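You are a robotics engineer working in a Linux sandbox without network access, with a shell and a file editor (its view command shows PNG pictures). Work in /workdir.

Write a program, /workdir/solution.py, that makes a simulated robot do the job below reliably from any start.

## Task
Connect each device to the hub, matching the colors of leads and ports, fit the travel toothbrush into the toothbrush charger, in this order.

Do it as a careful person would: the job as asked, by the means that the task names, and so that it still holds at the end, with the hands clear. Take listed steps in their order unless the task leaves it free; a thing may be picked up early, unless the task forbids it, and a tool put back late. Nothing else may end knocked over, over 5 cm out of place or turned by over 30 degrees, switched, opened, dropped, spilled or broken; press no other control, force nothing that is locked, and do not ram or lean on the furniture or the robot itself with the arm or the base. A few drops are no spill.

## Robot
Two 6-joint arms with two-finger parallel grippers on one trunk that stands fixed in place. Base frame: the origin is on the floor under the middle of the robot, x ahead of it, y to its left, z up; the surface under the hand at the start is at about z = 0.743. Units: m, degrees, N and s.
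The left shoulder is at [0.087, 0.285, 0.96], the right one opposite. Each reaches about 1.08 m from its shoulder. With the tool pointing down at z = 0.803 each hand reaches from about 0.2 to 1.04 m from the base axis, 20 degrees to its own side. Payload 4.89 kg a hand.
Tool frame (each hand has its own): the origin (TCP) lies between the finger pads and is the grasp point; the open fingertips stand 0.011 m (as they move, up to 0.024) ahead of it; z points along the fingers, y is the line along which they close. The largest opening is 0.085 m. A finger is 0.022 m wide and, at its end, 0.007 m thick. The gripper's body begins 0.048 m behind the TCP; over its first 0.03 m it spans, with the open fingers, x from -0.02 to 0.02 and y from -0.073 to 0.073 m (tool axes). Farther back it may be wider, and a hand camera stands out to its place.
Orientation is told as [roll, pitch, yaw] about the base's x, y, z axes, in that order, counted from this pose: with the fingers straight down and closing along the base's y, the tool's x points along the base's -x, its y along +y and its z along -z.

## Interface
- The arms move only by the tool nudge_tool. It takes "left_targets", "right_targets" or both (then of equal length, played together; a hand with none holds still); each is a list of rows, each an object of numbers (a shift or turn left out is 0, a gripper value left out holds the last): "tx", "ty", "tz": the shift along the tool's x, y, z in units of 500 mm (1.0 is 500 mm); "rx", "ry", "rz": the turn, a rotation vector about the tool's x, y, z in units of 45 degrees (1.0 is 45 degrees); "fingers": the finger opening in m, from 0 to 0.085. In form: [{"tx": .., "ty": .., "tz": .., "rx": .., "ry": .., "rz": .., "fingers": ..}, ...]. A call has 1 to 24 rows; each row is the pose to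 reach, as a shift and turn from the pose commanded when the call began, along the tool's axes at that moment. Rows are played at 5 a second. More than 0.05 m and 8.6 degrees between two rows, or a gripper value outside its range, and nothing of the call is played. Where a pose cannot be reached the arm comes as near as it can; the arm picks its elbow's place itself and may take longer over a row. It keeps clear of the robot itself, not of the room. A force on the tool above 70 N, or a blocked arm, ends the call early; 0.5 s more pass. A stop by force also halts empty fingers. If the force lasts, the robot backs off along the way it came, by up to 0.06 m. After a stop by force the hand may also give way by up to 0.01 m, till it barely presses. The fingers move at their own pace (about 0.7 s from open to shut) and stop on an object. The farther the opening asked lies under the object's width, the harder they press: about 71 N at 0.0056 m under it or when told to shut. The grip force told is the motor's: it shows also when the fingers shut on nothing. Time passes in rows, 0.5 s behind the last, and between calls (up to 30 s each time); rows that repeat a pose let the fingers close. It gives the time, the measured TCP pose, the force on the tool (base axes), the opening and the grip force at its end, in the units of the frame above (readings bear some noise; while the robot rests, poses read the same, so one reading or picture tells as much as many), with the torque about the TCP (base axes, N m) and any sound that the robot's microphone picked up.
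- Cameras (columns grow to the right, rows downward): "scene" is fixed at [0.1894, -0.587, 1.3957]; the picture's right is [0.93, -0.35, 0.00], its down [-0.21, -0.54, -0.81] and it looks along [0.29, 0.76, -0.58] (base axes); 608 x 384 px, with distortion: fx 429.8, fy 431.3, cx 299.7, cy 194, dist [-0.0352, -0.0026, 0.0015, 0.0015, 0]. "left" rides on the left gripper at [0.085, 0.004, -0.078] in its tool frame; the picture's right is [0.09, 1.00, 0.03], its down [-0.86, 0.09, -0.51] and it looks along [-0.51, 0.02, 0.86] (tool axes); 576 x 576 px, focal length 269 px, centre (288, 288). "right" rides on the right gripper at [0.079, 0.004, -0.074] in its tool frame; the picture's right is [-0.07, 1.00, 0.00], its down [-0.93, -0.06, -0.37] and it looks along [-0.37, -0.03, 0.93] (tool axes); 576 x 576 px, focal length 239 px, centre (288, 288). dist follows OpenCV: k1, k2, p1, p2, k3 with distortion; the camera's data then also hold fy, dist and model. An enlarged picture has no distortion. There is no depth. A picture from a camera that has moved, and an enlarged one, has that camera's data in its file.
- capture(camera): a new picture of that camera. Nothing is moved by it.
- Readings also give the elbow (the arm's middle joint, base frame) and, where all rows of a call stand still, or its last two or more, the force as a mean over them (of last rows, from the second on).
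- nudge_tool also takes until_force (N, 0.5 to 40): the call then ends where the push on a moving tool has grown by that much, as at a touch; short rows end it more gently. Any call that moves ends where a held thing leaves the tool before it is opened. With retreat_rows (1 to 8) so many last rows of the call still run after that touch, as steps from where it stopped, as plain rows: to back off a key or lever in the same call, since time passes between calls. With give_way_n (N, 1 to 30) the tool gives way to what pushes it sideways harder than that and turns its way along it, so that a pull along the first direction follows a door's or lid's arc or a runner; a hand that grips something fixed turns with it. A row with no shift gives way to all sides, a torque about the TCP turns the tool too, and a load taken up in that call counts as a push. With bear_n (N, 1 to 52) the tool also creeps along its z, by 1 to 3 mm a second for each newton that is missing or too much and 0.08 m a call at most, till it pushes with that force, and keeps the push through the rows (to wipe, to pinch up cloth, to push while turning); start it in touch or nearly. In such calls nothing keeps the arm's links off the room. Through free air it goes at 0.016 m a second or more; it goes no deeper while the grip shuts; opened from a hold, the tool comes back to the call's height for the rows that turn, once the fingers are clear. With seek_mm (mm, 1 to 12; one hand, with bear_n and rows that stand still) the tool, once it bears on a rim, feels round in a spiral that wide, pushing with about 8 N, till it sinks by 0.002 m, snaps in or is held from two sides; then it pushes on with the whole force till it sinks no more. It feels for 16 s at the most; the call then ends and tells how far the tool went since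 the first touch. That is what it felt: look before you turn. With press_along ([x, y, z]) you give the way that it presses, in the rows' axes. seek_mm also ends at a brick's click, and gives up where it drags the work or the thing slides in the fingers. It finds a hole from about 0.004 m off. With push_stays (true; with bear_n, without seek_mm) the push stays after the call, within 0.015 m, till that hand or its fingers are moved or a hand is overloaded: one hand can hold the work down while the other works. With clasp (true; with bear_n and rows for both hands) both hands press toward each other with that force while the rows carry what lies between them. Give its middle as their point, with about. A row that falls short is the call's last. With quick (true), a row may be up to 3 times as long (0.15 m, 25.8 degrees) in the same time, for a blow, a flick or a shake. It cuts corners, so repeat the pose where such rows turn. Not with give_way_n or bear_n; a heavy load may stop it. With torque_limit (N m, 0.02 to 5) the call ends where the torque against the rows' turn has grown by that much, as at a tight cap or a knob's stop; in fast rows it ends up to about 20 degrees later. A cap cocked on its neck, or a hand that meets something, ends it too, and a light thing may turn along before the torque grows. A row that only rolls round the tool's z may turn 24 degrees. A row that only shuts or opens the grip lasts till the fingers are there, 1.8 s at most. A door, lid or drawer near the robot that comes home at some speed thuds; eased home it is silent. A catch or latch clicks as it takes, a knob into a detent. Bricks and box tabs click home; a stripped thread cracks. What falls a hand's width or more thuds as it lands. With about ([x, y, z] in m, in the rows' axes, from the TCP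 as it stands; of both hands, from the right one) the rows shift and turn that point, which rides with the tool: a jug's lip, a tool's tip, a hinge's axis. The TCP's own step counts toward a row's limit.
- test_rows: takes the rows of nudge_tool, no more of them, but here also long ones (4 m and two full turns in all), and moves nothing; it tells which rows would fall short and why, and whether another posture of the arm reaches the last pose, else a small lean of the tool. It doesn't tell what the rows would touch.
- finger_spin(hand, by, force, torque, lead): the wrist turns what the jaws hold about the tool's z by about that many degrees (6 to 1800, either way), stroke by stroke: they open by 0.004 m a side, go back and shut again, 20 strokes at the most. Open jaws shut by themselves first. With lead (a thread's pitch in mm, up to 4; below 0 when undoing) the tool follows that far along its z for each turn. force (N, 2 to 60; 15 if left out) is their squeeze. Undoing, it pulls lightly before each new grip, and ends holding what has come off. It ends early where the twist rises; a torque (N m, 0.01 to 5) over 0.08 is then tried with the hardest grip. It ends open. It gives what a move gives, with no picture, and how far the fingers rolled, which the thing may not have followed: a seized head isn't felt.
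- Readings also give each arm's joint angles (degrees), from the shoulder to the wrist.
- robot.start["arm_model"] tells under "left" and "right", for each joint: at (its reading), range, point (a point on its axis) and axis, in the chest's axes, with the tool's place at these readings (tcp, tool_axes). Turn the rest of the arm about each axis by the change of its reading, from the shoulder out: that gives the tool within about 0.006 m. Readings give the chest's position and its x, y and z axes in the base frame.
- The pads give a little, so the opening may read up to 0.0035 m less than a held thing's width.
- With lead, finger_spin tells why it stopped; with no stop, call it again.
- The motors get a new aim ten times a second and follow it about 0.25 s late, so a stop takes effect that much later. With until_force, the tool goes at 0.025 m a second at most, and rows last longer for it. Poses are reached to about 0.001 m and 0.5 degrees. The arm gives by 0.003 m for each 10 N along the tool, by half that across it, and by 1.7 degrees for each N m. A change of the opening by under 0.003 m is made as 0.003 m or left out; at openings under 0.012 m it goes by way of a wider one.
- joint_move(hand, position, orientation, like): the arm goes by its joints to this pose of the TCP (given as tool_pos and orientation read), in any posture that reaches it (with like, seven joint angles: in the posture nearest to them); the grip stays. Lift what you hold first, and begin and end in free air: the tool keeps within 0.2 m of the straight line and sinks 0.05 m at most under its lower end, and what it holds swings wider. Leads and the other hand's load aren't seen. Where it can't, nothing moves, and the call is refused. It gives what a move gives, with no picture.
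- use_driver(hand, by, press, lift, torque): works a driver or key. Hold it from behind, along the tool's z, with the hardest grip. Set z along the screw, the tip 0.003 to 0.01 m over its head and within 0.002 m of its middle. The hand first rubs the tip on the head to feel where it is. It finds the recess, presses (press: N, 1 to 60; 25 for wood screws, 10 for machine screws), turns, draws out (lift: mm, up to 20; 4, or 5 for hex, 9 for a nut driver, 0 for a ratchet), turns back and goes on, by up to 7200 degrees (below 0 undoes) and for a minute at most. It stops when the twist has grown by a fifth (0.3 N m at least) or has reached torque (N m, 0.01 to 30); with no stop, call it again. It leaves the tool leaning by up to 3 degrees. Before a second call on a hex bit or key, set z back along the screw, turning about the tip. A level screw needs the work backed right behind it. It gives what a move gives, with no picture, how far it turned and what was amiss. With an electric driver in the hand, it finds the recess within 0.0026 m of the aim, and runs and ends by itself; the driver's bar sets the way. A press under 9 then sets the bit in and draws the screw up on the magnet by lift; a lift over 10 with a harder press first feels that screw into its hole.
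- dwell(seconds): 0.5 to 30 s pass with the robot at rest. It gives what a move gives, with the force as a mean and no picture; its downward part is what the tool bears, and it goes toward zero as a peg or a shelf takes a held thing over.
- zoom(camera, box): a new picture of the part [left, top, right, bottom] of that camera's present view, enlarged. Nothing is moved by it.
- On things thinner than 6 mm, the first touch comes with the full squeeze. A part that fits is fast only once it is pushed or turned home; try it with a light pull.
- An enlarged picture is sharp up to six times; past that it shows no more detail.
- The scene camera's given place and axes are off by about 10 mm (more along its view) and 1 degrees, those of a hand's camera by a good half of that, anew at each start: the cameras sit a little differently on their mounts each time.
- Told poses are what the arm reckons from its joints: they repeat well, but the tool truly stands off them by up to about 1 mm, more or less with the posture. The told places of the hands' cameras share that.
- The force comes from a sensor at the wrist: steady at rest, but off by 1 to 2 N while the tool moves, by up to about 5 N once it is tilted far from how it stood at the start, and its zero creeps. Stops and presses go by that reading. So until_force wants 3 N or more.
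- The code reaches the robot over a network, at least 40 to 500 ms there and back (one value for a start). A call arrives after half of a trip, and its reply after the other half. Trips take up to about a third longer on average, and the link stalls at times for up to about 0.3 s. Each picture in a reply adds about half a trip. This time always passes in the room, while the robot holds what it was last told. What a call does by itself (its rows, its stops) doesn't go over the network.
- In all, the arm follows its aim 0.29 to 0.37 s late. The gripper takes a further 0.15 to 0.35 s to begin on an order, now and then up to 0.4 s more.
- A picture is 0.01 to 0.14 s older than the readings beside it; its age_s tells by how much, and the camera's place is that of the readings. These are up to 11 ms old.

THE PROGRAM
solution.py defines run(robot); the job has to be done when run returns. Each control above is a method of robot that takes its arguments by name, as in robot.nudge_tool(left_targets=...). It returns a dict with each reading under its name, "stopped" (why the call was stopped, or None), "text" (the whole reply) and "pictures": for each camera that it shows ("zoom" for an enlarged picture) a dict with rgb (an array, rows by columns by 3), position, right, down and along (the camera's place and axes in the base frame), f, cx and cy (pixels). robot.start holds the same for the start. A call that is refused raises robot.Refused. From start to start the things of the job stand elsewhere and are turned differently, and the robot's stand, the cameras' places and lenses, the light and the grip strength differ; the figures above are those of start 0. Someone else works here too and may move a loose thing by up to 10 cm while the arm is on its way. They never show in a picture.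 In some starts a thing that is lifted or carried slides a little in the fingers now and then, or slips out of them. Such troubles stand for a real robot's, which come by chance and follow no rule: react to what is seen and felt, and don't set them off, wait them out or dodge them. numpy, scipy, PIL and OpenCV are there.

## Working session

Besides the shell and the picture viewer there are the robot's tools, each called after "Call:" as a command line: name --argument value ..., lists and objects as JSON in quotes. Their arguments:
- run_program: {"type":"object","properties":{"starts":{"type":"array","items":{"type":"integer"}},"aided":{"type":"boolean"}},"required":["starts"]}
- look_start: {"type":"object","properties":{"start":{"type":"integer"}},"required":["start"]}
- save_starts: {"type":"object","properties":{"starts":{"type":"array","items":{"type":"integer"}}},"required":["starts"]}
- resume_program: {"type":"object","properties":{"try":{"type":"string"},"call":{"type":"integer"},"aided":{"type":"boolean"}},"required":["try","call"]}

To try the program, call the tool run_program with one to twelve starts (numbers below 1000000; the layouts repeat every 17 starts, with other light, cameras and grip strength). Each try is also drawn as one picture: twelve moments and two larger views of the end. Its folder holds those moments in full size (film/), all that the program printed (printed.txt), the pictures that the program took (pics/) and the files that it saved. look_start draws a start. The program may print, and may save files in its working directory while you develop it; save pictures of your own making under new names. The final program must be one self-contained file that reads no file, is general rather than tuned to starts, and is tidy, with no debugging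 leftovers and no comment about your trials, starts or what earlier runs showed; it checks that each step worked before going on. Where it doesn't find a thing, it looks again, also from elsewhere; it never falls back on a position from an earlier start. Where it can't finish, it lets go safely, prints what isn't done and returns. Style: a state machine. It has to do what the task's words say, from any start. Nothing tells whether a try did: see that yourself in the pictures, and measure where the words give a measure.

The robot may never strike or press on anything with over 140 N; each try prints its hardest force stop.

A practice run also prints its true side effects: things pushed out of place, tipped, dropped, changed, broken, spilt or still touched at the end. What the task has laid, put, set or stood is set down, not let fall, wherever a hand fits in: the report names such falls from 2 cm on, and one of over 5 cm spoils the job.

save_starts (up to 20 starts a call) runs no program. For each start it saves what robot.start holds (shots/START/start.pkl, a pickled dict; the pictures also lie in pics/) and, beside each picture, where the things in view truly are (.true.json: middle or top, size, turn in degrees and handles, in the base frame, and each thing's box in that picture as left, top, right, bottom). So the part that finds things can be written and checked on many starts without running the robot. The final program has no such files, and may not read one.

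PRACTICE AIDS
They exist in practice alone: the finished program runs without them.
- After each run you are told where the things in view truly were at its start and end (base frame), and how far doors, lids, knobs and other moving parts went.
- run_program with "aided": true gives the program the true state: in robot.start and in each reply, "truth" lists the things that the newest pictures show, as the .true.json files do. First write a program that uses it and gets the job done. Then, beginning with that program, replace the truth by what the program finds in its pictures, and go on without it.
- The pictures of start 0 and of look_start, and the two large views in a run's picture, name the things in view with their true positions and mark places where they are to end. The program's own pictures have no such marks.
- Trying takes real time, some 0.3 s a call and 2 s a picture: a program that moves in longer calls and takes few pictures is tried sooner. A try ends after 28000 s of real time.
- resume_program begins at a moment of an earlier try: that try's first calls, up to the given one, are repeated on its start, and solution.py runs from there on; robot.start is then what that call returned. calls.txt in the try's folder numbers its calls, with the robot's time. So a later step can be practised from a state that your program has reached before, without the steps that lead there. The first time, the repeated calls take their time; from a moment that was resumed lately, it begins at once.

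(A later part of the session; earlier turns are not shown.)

```bash
cd /workdir && ./lg 022_start212 85 330 'survey|miss|brush|pushed|snap|hover|across|regauge|port' | cut -c1-150 | head -64
```

```text
[87] == PICK_BRUSH 
[87] grip right [-8.7,0.0,6.8] [0.0,52.0,0.0] open 0.0552 run 0 direct True cost 0 gap 0.01289
[92] == PARK_BRUSH 
[92] carry route (0) gap 0.05798
[96]    >> stopped in row 13 (right hand): force
[109] == PICK_PLUG (blue round)
[115] inspect (blue round) r <[563.1,-107.2,747.2] [-20.3,-0.1,2.1] sc 0.957 sup 0.93> ERR [1.1,-1.2,1.2] 1
[115] grip right [-10.1,-0.0,21.7] [0.0,25.0,0.0] open 0.02444 run 0 direct True cost 0 gap 0.06917
[120] carry route (0) gap 0.01984
[126]    >> stopped in row 12 (right hand): force
[138] == PICK_PLUG (blue flat)
[144] inspect (blue flat) f <[565.7,97.0,746.8] [40.1,-0.3,-0.7] sc 0.919 sup 0.91> ERR [0.7,-1.0,0.8] 0
[144] grip right [-10.1,0.0,21.9] [-0.0,25.0,0.0] open 0.02762 run 0 direct True cost 0 gap 0.07375
[149] carry route (0) gap 0.01918
[155]    >> stopped in row 11 (right hand): force
[167] == PICK_PLUG (green flat)
[173] inspect (green flat) r <[515.6,-98.0,747.8] [-14.0,-1.2,26.2] sc 0.951 sup 0.25> ERR [-65.4,4.0,1.8] -6
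[173] !! SETBACK PICK_PLUG the green flat plug is not where it was seen
[184] == PICK_PLUG (green round)
[190] inspect (green round) f <[556.4,199.4,746.3] [31.2,-0.0,-0.2] sc 0.919 sup 0.86> ERR [1.4,-0.6,0.3] 0
[190] grip left [-10.1,0.0,22.4] [0.0,25.0,-0.0] open 0.02763 run 0 direct True cost 0 gap 0.09485
[195] carry route (0) gap 0.01868
[201]    >> stopped in row 10 (left hand): force
[214] == PICK_PLUG (green round)
[220] inspect (green round) r <[576.6,-105.6,747.6] [13.7,-0.5,0.5] sc 0.958 sup 0.72> ERR [0.6,-0.6,1.6] -0
[220] grip left [-10.1,0.0,21.6] [-0.0,25.0,0.0] open 0.02446 run 0 direct True cost 5.8 gap 0.055
[225] carry route (0) gap 0.01937
[226]    >> stopped in row 19 (left hand): force
[227] !! SETBACK CARRY_PLUG the thing was held up on its way
[228] == LAY_PLUG (green round)
[228] carry route (0) gap 0.0648
[229]    >> stopped in row 11 (left hand): force
[230] !! SETBACK LAY_PLUG the thing was held up on its way
[236]    >> stopped in row 15 (left hand): force
[238]    >> stopped in row 11 (left hand): force
[238] !! SETBACK RECOVER the left hand was stopped in row 11 (left hand): force
[239]    >> heard: pop
[251] == PICK_PLUG (green round)
[257] inspect (green round) r <[578.4,-34.1,750.2] [67.5,-15.2,-1.5] sc 0.958 sup 0.91> ERR [0.4,-1.1,0.2] -0 tilt 75
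[257] grip right [-9.4,0.0,19.0] [-0.0,25.0,0.0] open 0.02446 run 0 direct True cost 2 gap 0.02724
[263] carry route (0) gap 0.01838
[270]    >> stopped in row 10 (right hand): force
[282] == PICK_PLUG (blue flat)
[288] inspect (blue flat) f <[627.8,10.4,749.5] [28.9,-0.3,101.1] sc 0.920 sup 0.91> ERR [0.8,-0.6,0.5] -0
[288] grip right [-10.1,20.0,0.0] [25.0,0.0,-90.0] open 0.02396 run 0 direct False cost 6 gap 0.01053
[293] == LAY_PLUG (blue flat)
[293] carry route (17) gap -1
[293] !! SETBACK LAY_PLUG there is no clear way to carry the thing
[294] == LAY_PLUG (blue flat)
[294] carry route (17) gap -1
[294] !! SETBACK LAY_PLUG there is no clear way to carry the thing
[296]    >> stopped in row 5 (right hand): force
[309] == PICK_PLUG (blue flat)
[315] inspect (blue flat) f <[628.9,8.6,748.9] [27.8,-0.1,99.7] sc 0.919 sup 0.89> ERR [0.9,-1.4,-0.1] -0
[315] grip left [-10.1,20.1,0.0] [25.0,0.0,-90.0] open 0.02394 run 0 direct False cost 8 gap 0.009615
[321] == LAY_PLUG (blue flat)
[321] carry route (33) gap -1
[321] !! SETBACK LAY_PLUG there is no clear way to carry the thing
[322] == LAY_PLUG (blue flat)
[322] carry route (33) gap -1
[322] !! SETBACK LAY_PLUG there is no clear way to carry the thing
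[324]    >> stopped in row 5 (left hand): force
```

```bash
cd /workdir && ls && wc -l src/*.py && ls runs | tail -20
```

```text
an1.py
an2.py
an3.py
an4.py
an5.py
build.py
cal.pkl
calls.py
dev_head.py
dev_tail.py
devsol.py
dry.py
dump
dump.py
e.py
ed.py
ends.py
inject.py
inject_drop.py
inject_seek.py
job_stage1.py
lay.py
lg
lib0.py
mkexp.py
mont.py
mont2.py
off.py
pics
pics.py
pp.py
replay.py
runs
sb
shots
showfits.py
solution.py
src
st.py
start0
t1.py
t10.py
t11.py
t12.py
t13.py
t14.py
t15.py
t16.py
t17.py
t18.py
t2.py
t3.py
t4.py
t5.py
t6.py
t7.py
t8.py
t9.py
tile.py
tr.py
tune.py
v
   209 src/1_base.py
   308 src/2_vision.py
   203 src/3_hand.py
   226 src/4_scene.py
   140 src/5_find.py
   304 src/6_survey.py
   160 src/7_plan.py
   418 src/8_handle.py
   288 src/9_job.py
  2256 total
022_start212
022_start213
022_start214
022_start215
022_start216
022_start217
022_start218
022_start219
022_start220
022_start221
022_start222
022_start223
clean_020.py
devsol_014.py
devsol_015.py
devsol_016.py
devsol_019.py
devsol_019b.py
devsol_021.py
devsol_022.py
```

```bash
cd /workdir && cat src/1_base.py src/3_hand.py
```

```text
"""Wire three devices to a charging hub by colour, then stand the toothbrush in its charger.

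Poses are 4x4 matrices in the base frame with x ahead, y to the left and z up; lengths are in
metres and angles in degrees. A hand's z points from its fingers to its wrist and its x away
from its camera. A plug's x points to its nose, a port's x into its device. The "row" frame
lies on the table, under the middle of the hub's front face.
"""
import functools
import itertools
from collections import Counter, defaultdict
from dataclasses import dataclass, field, replace
from enum import Enum, auto

import cv2
import numpy as np
from scipy import ndimage
from scipy.spatial import cKDTree
from scipy.spatial.transform import Rotation
from scipy.special import expit

# Hue and least saturation of each lead colour.
COLOURS = {"orange": (23, 0.33), "green": (132, 0.2), "blue": (219, 0.3)}
FLAT, ROUND = KINDS = ("flat", "round")
PLUGS = list(itertools.product(COLOURS, KINDS))

# Nominal sizes; the scale of each thing is measured.
STRIPE_SIZE = (0.030, 0.007)
STRIPE_HEIGHT = 0.0108
PORT_ABOVE_STRIPE = 0.0152
HUB_PORT_PITCH = 0.050
PLUG_LENGTH = 0.028
PLUG_HEIGHT = 0.013
PLUG_WIDTH = {FLAT: 0.017, ROUND: 0.013}
PLUG_NOSE = 0.010
PLUG_TAIL = 0.024
BRUSH_RADIUS = 0.0144
NECK_RADIUS = 0.0045
BRUSH_HANDLE = 0.100
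BRUSH_LENGTH = 0.175
BAND_HEIGHT, BAND_LENGTH = 0.071, 0.030
BRUSH_COLOUR = "green"
CUP_DEPTH_IN_DEVICE = 0.036
CUP_FLOOR, CUP_RIM = 0.049, 0.071
CUP_RADII = (0.0155, 0.021)

# Rough table height in the base frame, and the table's extent in the row frame.
TABLE_GUESS = 0.743
TABLE_FRONT, TABLE_BACK, TABLE_SIDE = -0.31, 0.39, 0.64
# With its grasp point this high above the table, a hand passes over everything.
SAFE_HEIGHT = 0.26
SURVEY_HEIGHT = 0.42

X, Y, Z = np.eye(3)


class Setback(Exception):
    """A step did not work out; the job recovers and looks again."""


def name_of(key):
    return "{} {} plug".format(*key)


def partner_of(key):
    return key[0], ROUND if key[1] == FLAT else FLAT


# --------------------------------------------------------------------------------- geometry

def frame(origin=(0, 0, 0), yaw=0.0, lean=0.0, roll=0.0):
    """A pose, or an array of poses; a positive lean lifts the x axis."""
    origin = np.asarray(origin, float)
    _, roll, lean, yaw = np.broadcast_arrays(origin[..., 0], roll, lean, yaw)
    euler = np.stack([roll, -lean, yaw], -1).reshape(-1, 3)
    pose = np.zeros(yaw.shape + (4, 4))
    turn = Rotation.from_euler("xyz", euler, degrees=True).as_matrix()
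    pose[..., :3, :3] = turn.reshape(yaw.shape + (3, 3))
    pose[..., :3, 3] = origin
    pose[..., 3, 3] = 1
    return pose


def angles(pose):
    """Yaw, lean and roll of a pose."""
    lean = np.arcsin(np.clip(pose[2, 0], -1, 1))
    return np.degrees([np.arctan2(pose[1, 0], pose[0, 0]), lean,
                       np.arctan2(pose[2, 1], pose[2, 2])])


def tilt_of(pose):
    """The angle between a pose's z and the vertical."""
    return np.degrees(np.arccos(np.clip(pose[2, 2], -1, 1)))


def small_motion(values):
    """The pose made of a shift and a rotation vector in degrees."""
    pose = np.eye(4)
    pose[:3, :3] = cv2.Rodrigues(np.radians(np.asarray(values[3:6], float)))[0]
    pose[:3, 3] = values[:3]
    return pose


def shifted(pose, shift):
    moved = pose.copy()
    moved[..., :3, 3] += shift
    return moved


def at_height(pose, z):
    return shifted(pose, Z * (z - pose[2, 3]))


def inverse(pose):
    return np.linalg.inv(pose)


def place(pose):
    return pose[..., :3, 3]


def to_world(pose, points):
    return np.asarray(points) @ pose[:3, :3].T + pose[:3, 3]


def to_local(pose, points):
    return (np.asarray(points) - pose[:3, 3]) @ pose[:3, :3]


def length(vectors):
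    return np.linalg.norm(vectors, axis=-1)


def unit(vectors):
    return vectors / np.maximum(length(vectors), 1e-12)[..., None]


def direction(yaw):
    yaw = np.radians(yaw)
    return np.stack([np.cos(yaw), np.sin(yaw), 0 * yaw], -1)


def bearing(vectors):
    return np.degrees(np.arctan2(vectors[..., 1], vectors[..., 0]))


def wrap(angle):
    return (angle + 180) % 360 - 180


def lattice(xs, ys, zs):
    """All points with these coordinates; axes with a single value are dropped."""
    return np.squeeze(np.stack(np.meshgrid(xs, ys, zs, indexing="ij"), -1)).astype(float)


def walk(line, distances):
    """The points that lie so far along a polyline."""
    along = np.r_[0, np.cumsum(length(np.diff(line, axis=0)))]
    return np.stack([np.interp(distances, along, column) for column in line.T], -1)


def resample(line, count):
    """So many evenly spaced points along a polyline."""
    return walk(line, np.linspace(0, length(np.diff(line, axis=0)).sum(), count))


def planar(points):
    """Points as seen from above, as complex numbers."""
    return np.asarray(points) @ (1, 1j, 0)


def crossings(line, other):
    """The points at which one planar line crosses another, and the sense (1 or -1) of each."""
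    steps, other_steps = np.diff(line)[:, None], np.diff(other)
    offsets = (other[:-1] - line[:-1, None]).conj()
    areas = (steps.conj() * other_steps).imag + 1e-15
    shares = np.array([(offsets * other_steps).imag, (offsets * steps).imag]) / areas
    met = ((shares >= 0) & (shares < 1)).all(0)
    return (line[:-1, None] + shares[0] * steps)[met], np.sign(areas[met])


class Box:
    """A solid box between two corners of a frame."""

    def __init__(self, pose, low, high, scale=1.0):
        low, high = np.multiply(low, scale), np.multiply(high, scale)
        self.pose = pose @ frame((low + high) / 2)
        self.half = (high - low) / 2

    def corners(self):
        return to_world(self.pose, lattice(*[(-h, h) for h in self.half]).reshape(-1, 3))

    def distance(self, points):
        excess = np.abs(to_local(self.pose, points)) - self.half
        return length(np.maximum(excess, 0)) + np.minimum(excess.max(-1), 0)

    def hides(self, points, eye):
        start = to_local(self.pose, points)
        ray = to_local(self.pose, eye) - start + 1e-12
        cuts = np.sort([(-self.half - start) / ray, (self.half - start) / ray], axis=0)
        return np.maximum(cuts[0].max(-1), 0) < np.minimum(cuts[1].min(-1), 1)


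def hidden(boxes, points, eye):
    covered = np.zeros(np.shape(points)[:-1], bool)
    for box in boxes:
        covered |= box.hides(points, eye)
    return covered


# ------------------------------------------------------------------------------------ hands

TOOL_AXES = np.array([-1, 1, -1])
FULLY_OPEN = 0.085
PAD_HALF_WIDTH = 0.011
FAST, SLOW, CREEP = 0.04, 0.015, 0.002
ROWS_PER_CALL = 22
# The force reading drifts as the hand turns, so a call that watches it turns only so far.
GUARDED_TURN_PER_CALL = 45


def finger_reach(opening):
    """How far the fingertips stand beyond the grasp point."""
    return 0.024 - 0.013 * (opening / FULLY_OPEN) ** 3


def balls(start, end, count, radius):
    """A line of spheres, as rows of x, y, z and radius."""
    return np.c_[np.linspace(start, end, count), np.full(count, radius)]


def gripper_spheres(opening):
    """Spheres that fill the gripper and wrist, in the hand's frame."""
    half, tip, share = opening / 2, -finger_reach(opening), opening / FULLY_OPEN
    pad, knuckle = half + 0.0033, (0.005, 0.058 + 0.005 * share, 0.066 + 0.02 * share)
    quarter = np.vstack([
        balls((0.0077, pad, tip + 0.0033), (0.0077, pad, tip + 0.036), 6, 0.0034),
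        (0.002, pad, tip + 0.0033, 0.0034),
        balls((0.002, half + 0.008, tip + 0.012), (0.002, half + 0.008, tip + 0.036), 4, 0.006),
        balls((0.005, half + 0.009, tip + 0.046), (0.005, half + 0.018, tip + 0.048), 2, 0.009),
        balls((0.005, half + 0.026, tip + 0.05), knuckle, 5, 0.010),
        balls((0.009, half + 0.007, tip + 0.064), (0.009, 0.013, 0.07), 3, 0.011),
        balls((0, 0.015, 0.068), (0, 0.022, 0.09), 2, 0.023),
        balls((0.024, 0.006, 0.112), (0.006, 0.024, 0.112), 2, 0.018),
    ])
    mirrored = [quarter * (x, y, 1, 1) for x in (-1, 1) for y in (-1, 1)]
    return np.vstack(mirrored + [
        balls((0, 0, 0.135), (0, 0, 0.27), 5, 0.046),
        balls((0.044, -0.008, 0.092), (0.044, 0.008, 0.092), 2, 0.017),
        balls((0.044, -0.008, 0.11), (0.044, 0.008, 0.11), 2, 0.017),
    ])


class Linkage:
    """Closed-form model of an arm in its elbow-up posture."""

    def __init__(self, model, chest):
        points = np.array(model["point"]) + chest
        side = np.array(model["axis"][1])
        tcp, tool = np.array(model["tcp"]) + chest, np.array(model["tool_axes"])[2]
        self.base = points[0]
        self.hand_length = (tcp - points[5]) @ tool
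        wrist = tcp - self.hand_length * tool
        self.offset = (wrist - self.base) @ side
        joints = np.array([points[1], points[3], points[4], wrist])
        self.upper, self.fore, self.wrist_length = length(np.cross(np.diff(joints, axis=0), side))

    def heading(self, poses):
        """Bearing of the plane in which the arm folds."""
        out = (place(poses) + self.hand_length * poses[..., :3, 2] - self.base)[..., :2]
        return bearing(out) - np.degrees(np.arcsin(np.clip(self.offset / length(out), -1, 1)))

    def solve(self, poses):
        """For hand poses: whether each is reached, its wrist twist, and spheres along the arm."""
        ahead, up = poses[:, :3, 0], poses[:, :3, 2]
        wrist = place(poses) + self.hand_length * up
        side = direction(self.heading(poses) + 90)
        link = unit(np.cross(side, up))
        bend = wrist - self.wrist_length * link
        cuff = bend - self.offset * side
        span = length(cuff - self.base)
        twist = np.degrees(np.arctan2((np.cross(link, ahead) * up).sum(1), (link * ahead).sum(1)))
        reached = ((span > 0.162) & (span < 0.985 * (self.upper + self.fore))
                   & (length((wrist - self.base)[:, :2]) > abs(self.offset) + 0.025)
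                   & (np.abs((side * up).sum(1)) < 0.94) & (np.abs(twist) < 166))
        out = unit(cuff - self.base)
        along = (span ** 2 + self.upper ** 2 - self.fore ** 2) / (2 * span)
        rise = np.sqrt(np.maximum(self.upper ** 2 - along ** 2, 0))
        elbow = self.base + out * along[:, None] + np.cross(out, side) * rise[:, None]
        centres = np.concatenate([np.linspace(wrist, bend - 0.02 * link, 4),
                                  np.linspace(bend, cuff - 0.15 * self.offset * side, 4),
                                  np.linspace(cuff, elbow, 8)])
        return reached, twist, np.moveaxis(centres, 0, 1)


class Hand:
    """One arm with its gripper and camera."""
    ARM_RADIUS = 0.055
    ARM_OVER_TABLE = 0.08
    SHOULDER_SWEEP = 0.22

    def __init__(self, robot, side):
        self.robot, self.side = robot, side
        self.outward = 1 if side == "left" else -1
        self.linkage = Linkage(robot.start["arm_model"][side], robot.start["chest position"])
        # Found by calibration: the arm's offset against the other, and the camera's on its mount.
        self.bias = np.zeros(3)
        self.mount_error = np.eye(4)
        self.reply = robot.start
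        picture = robot.start["pictures"][side]
        self.told_mount = inverse(self.pose) @ camera_pose(picture)
        self.focal, self.size = picture["f"], picture["rgb"].shape[0]

    @property
    def pose(self):
        roll, pitch, yaw = self.reply[self.side + "_orientation"]
        return frame(self.reply[self.side + "_tool_pos"] + self.bias, yaw, -pitch, roll)

    @property
    def opening(self):
        return min(max(self.reply[self.side + "_grip_width"], 0.0), FULLY_OPEN)

    @property
    def force(self):
        return np.array(self.reply[self.side + "_ft_force"])

    @property
    def mount(self):
        return self.told_mount @ self.mount_error

    def heard(self, *sounds):
        lines = [line for line in self.reply["text"].splitlines() if line.startswith("heard")]
        return any(sound in line for line in lines for sound in sounds)

    def spheres(self, opening):
        camera = to_world(self.mount, -0.02 * Z)
        return np.vstack([gripper_spheres(opening), (*camera, 0.03),
                          balls(camera, (-0.035, 0, 0.12), 4, 0.012)])

    def pads(self):
        """The finger pads as they stand now."""
        half, tip = self.opening / 2, -finger_reach(self.opening)
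        return [Box(self.pose, (-PAD_HALF_WIDTH, y, tip), (PAD_HALF_WIDTH, y + 0.007, tip + 0.04))
                for y in (half + 0.0003, -half - 0.0073)]

    def path(self, waypoints, step):
        """Poses at most a step apart along straight lines, within the wrist's range of twist."""
        corners = []
        for pose in waypoints:
            yaw, lean, roll = angles(pose)
            heading = self.linkage.heading(pose)
            corners.append(np.r_[place(pose), heading + wrap(yaw - heading), lean, roll])
        legs = []
        for start, end in zip(corners, corners[1:]):
            turn = min(7.0, 400 * step)
            count = max(length((end - start)[:3]) / step, np.abs(end - start)[3:].sum() / turn, 1)
            legs += [np.linspace(start, end, int(np.ceil(count)) + 1)[1:], end[None]]
        values = np.vstack(legs)
        return frame(values[:, :3], *values[:, 3:].T)

    def play(self, motions, fingers=None, **options):
        """Run rows, given as poses in the hand's own frame; False if the call was stopped."""
        rows = []
        for motion in motions:
            turn = Rotation.from_matrix(motion[:3, :3]).as_rotvec(degrees=True)
            values = np.r_[place(motion) * TOOL_AXES / 0.5, turn * TOOL_AXES / 45]
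            rows.append(dict(zip(("tx", "ty", "tz", "rx", "ry", "rz"), values.tolist())))
            if fingers is not None:
                rows[-1]["fingers"] = float(fingers)
        self.reply = self.robot.nudge_tool(**{self.side + "_targets": rows}, **options)
        return not self.reply["stopped"]

    def move(self, goals, step=FAST, fingers=None, **options):
        """Move through poses; False if a call was stopped on the way."""
        poses = self.path([self.pose, *goals], step)
        shares = np.full(len(poses), 1 / ROWS_PER_CALL)
        if "until_force" in options:
            turns = Rotation.from_matrix((inverse(poses[:-1]) @ poses[1:])[:, :3, :3]).magnitude()
            shares[1:] = np.maximum(shares[1:], np.degrees(turns) / GUARDED_TURN_PER_CALL)
        calls = np.floor((np.cumsum(shares) - shares / 2) / shares.sum() * np.ceil(shares.sum()))
        for chunk in np.split(poses, 1 + np.flatnonzero(np.diff(calls))):
            if not self.play(inverse(self.pose) @ [*chunk, chunk[-1]], fingers, **options):
                return False
        return True

    def go(self, goals, step=FAST, fingers=None, **options):
        """Move through poses and insist on arriving."""
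        if not self.move(goals, step, fingers, **options):
            raise Setback(f"the {self.side} hand was {self.reply['stopped']}")
        if length(place(self.pose) - place(goals[-1])) > 0.01:
            raise Setback(f"the {self.side} hand fell short of its goal")

    def grip(self, opening):
        self.play([np.eye(4)] * 2, opening)

    def squeeze(self):
        """Shut the fingers; True if there is something between them."""
        self.grip(0.0)
        return self.opening > 0.0002

    def capture(self):
        return View(self, self.robot.capture(camera=self.side)["pictures"][self.side])

    def zoom(self, target, radius):
        """An enlarged view of what lies within a radius of the target."""
        local = to_local(self.pose @ self.mount, target)
        scale = self.focal / max(local[2], 0.02)
        half = int(np.clip(radius * scale, self.size / 12, self.size / 2))
        middle = np.clip(self.size / 2 + scale * local[:2], half, self.size - half).astype(int)
        box = np.r_[middle - half, middle + half].tolist()
        return View(self, self.robot.zoom(camera=self.side, box=box)["pictures"]["zoom"])
```

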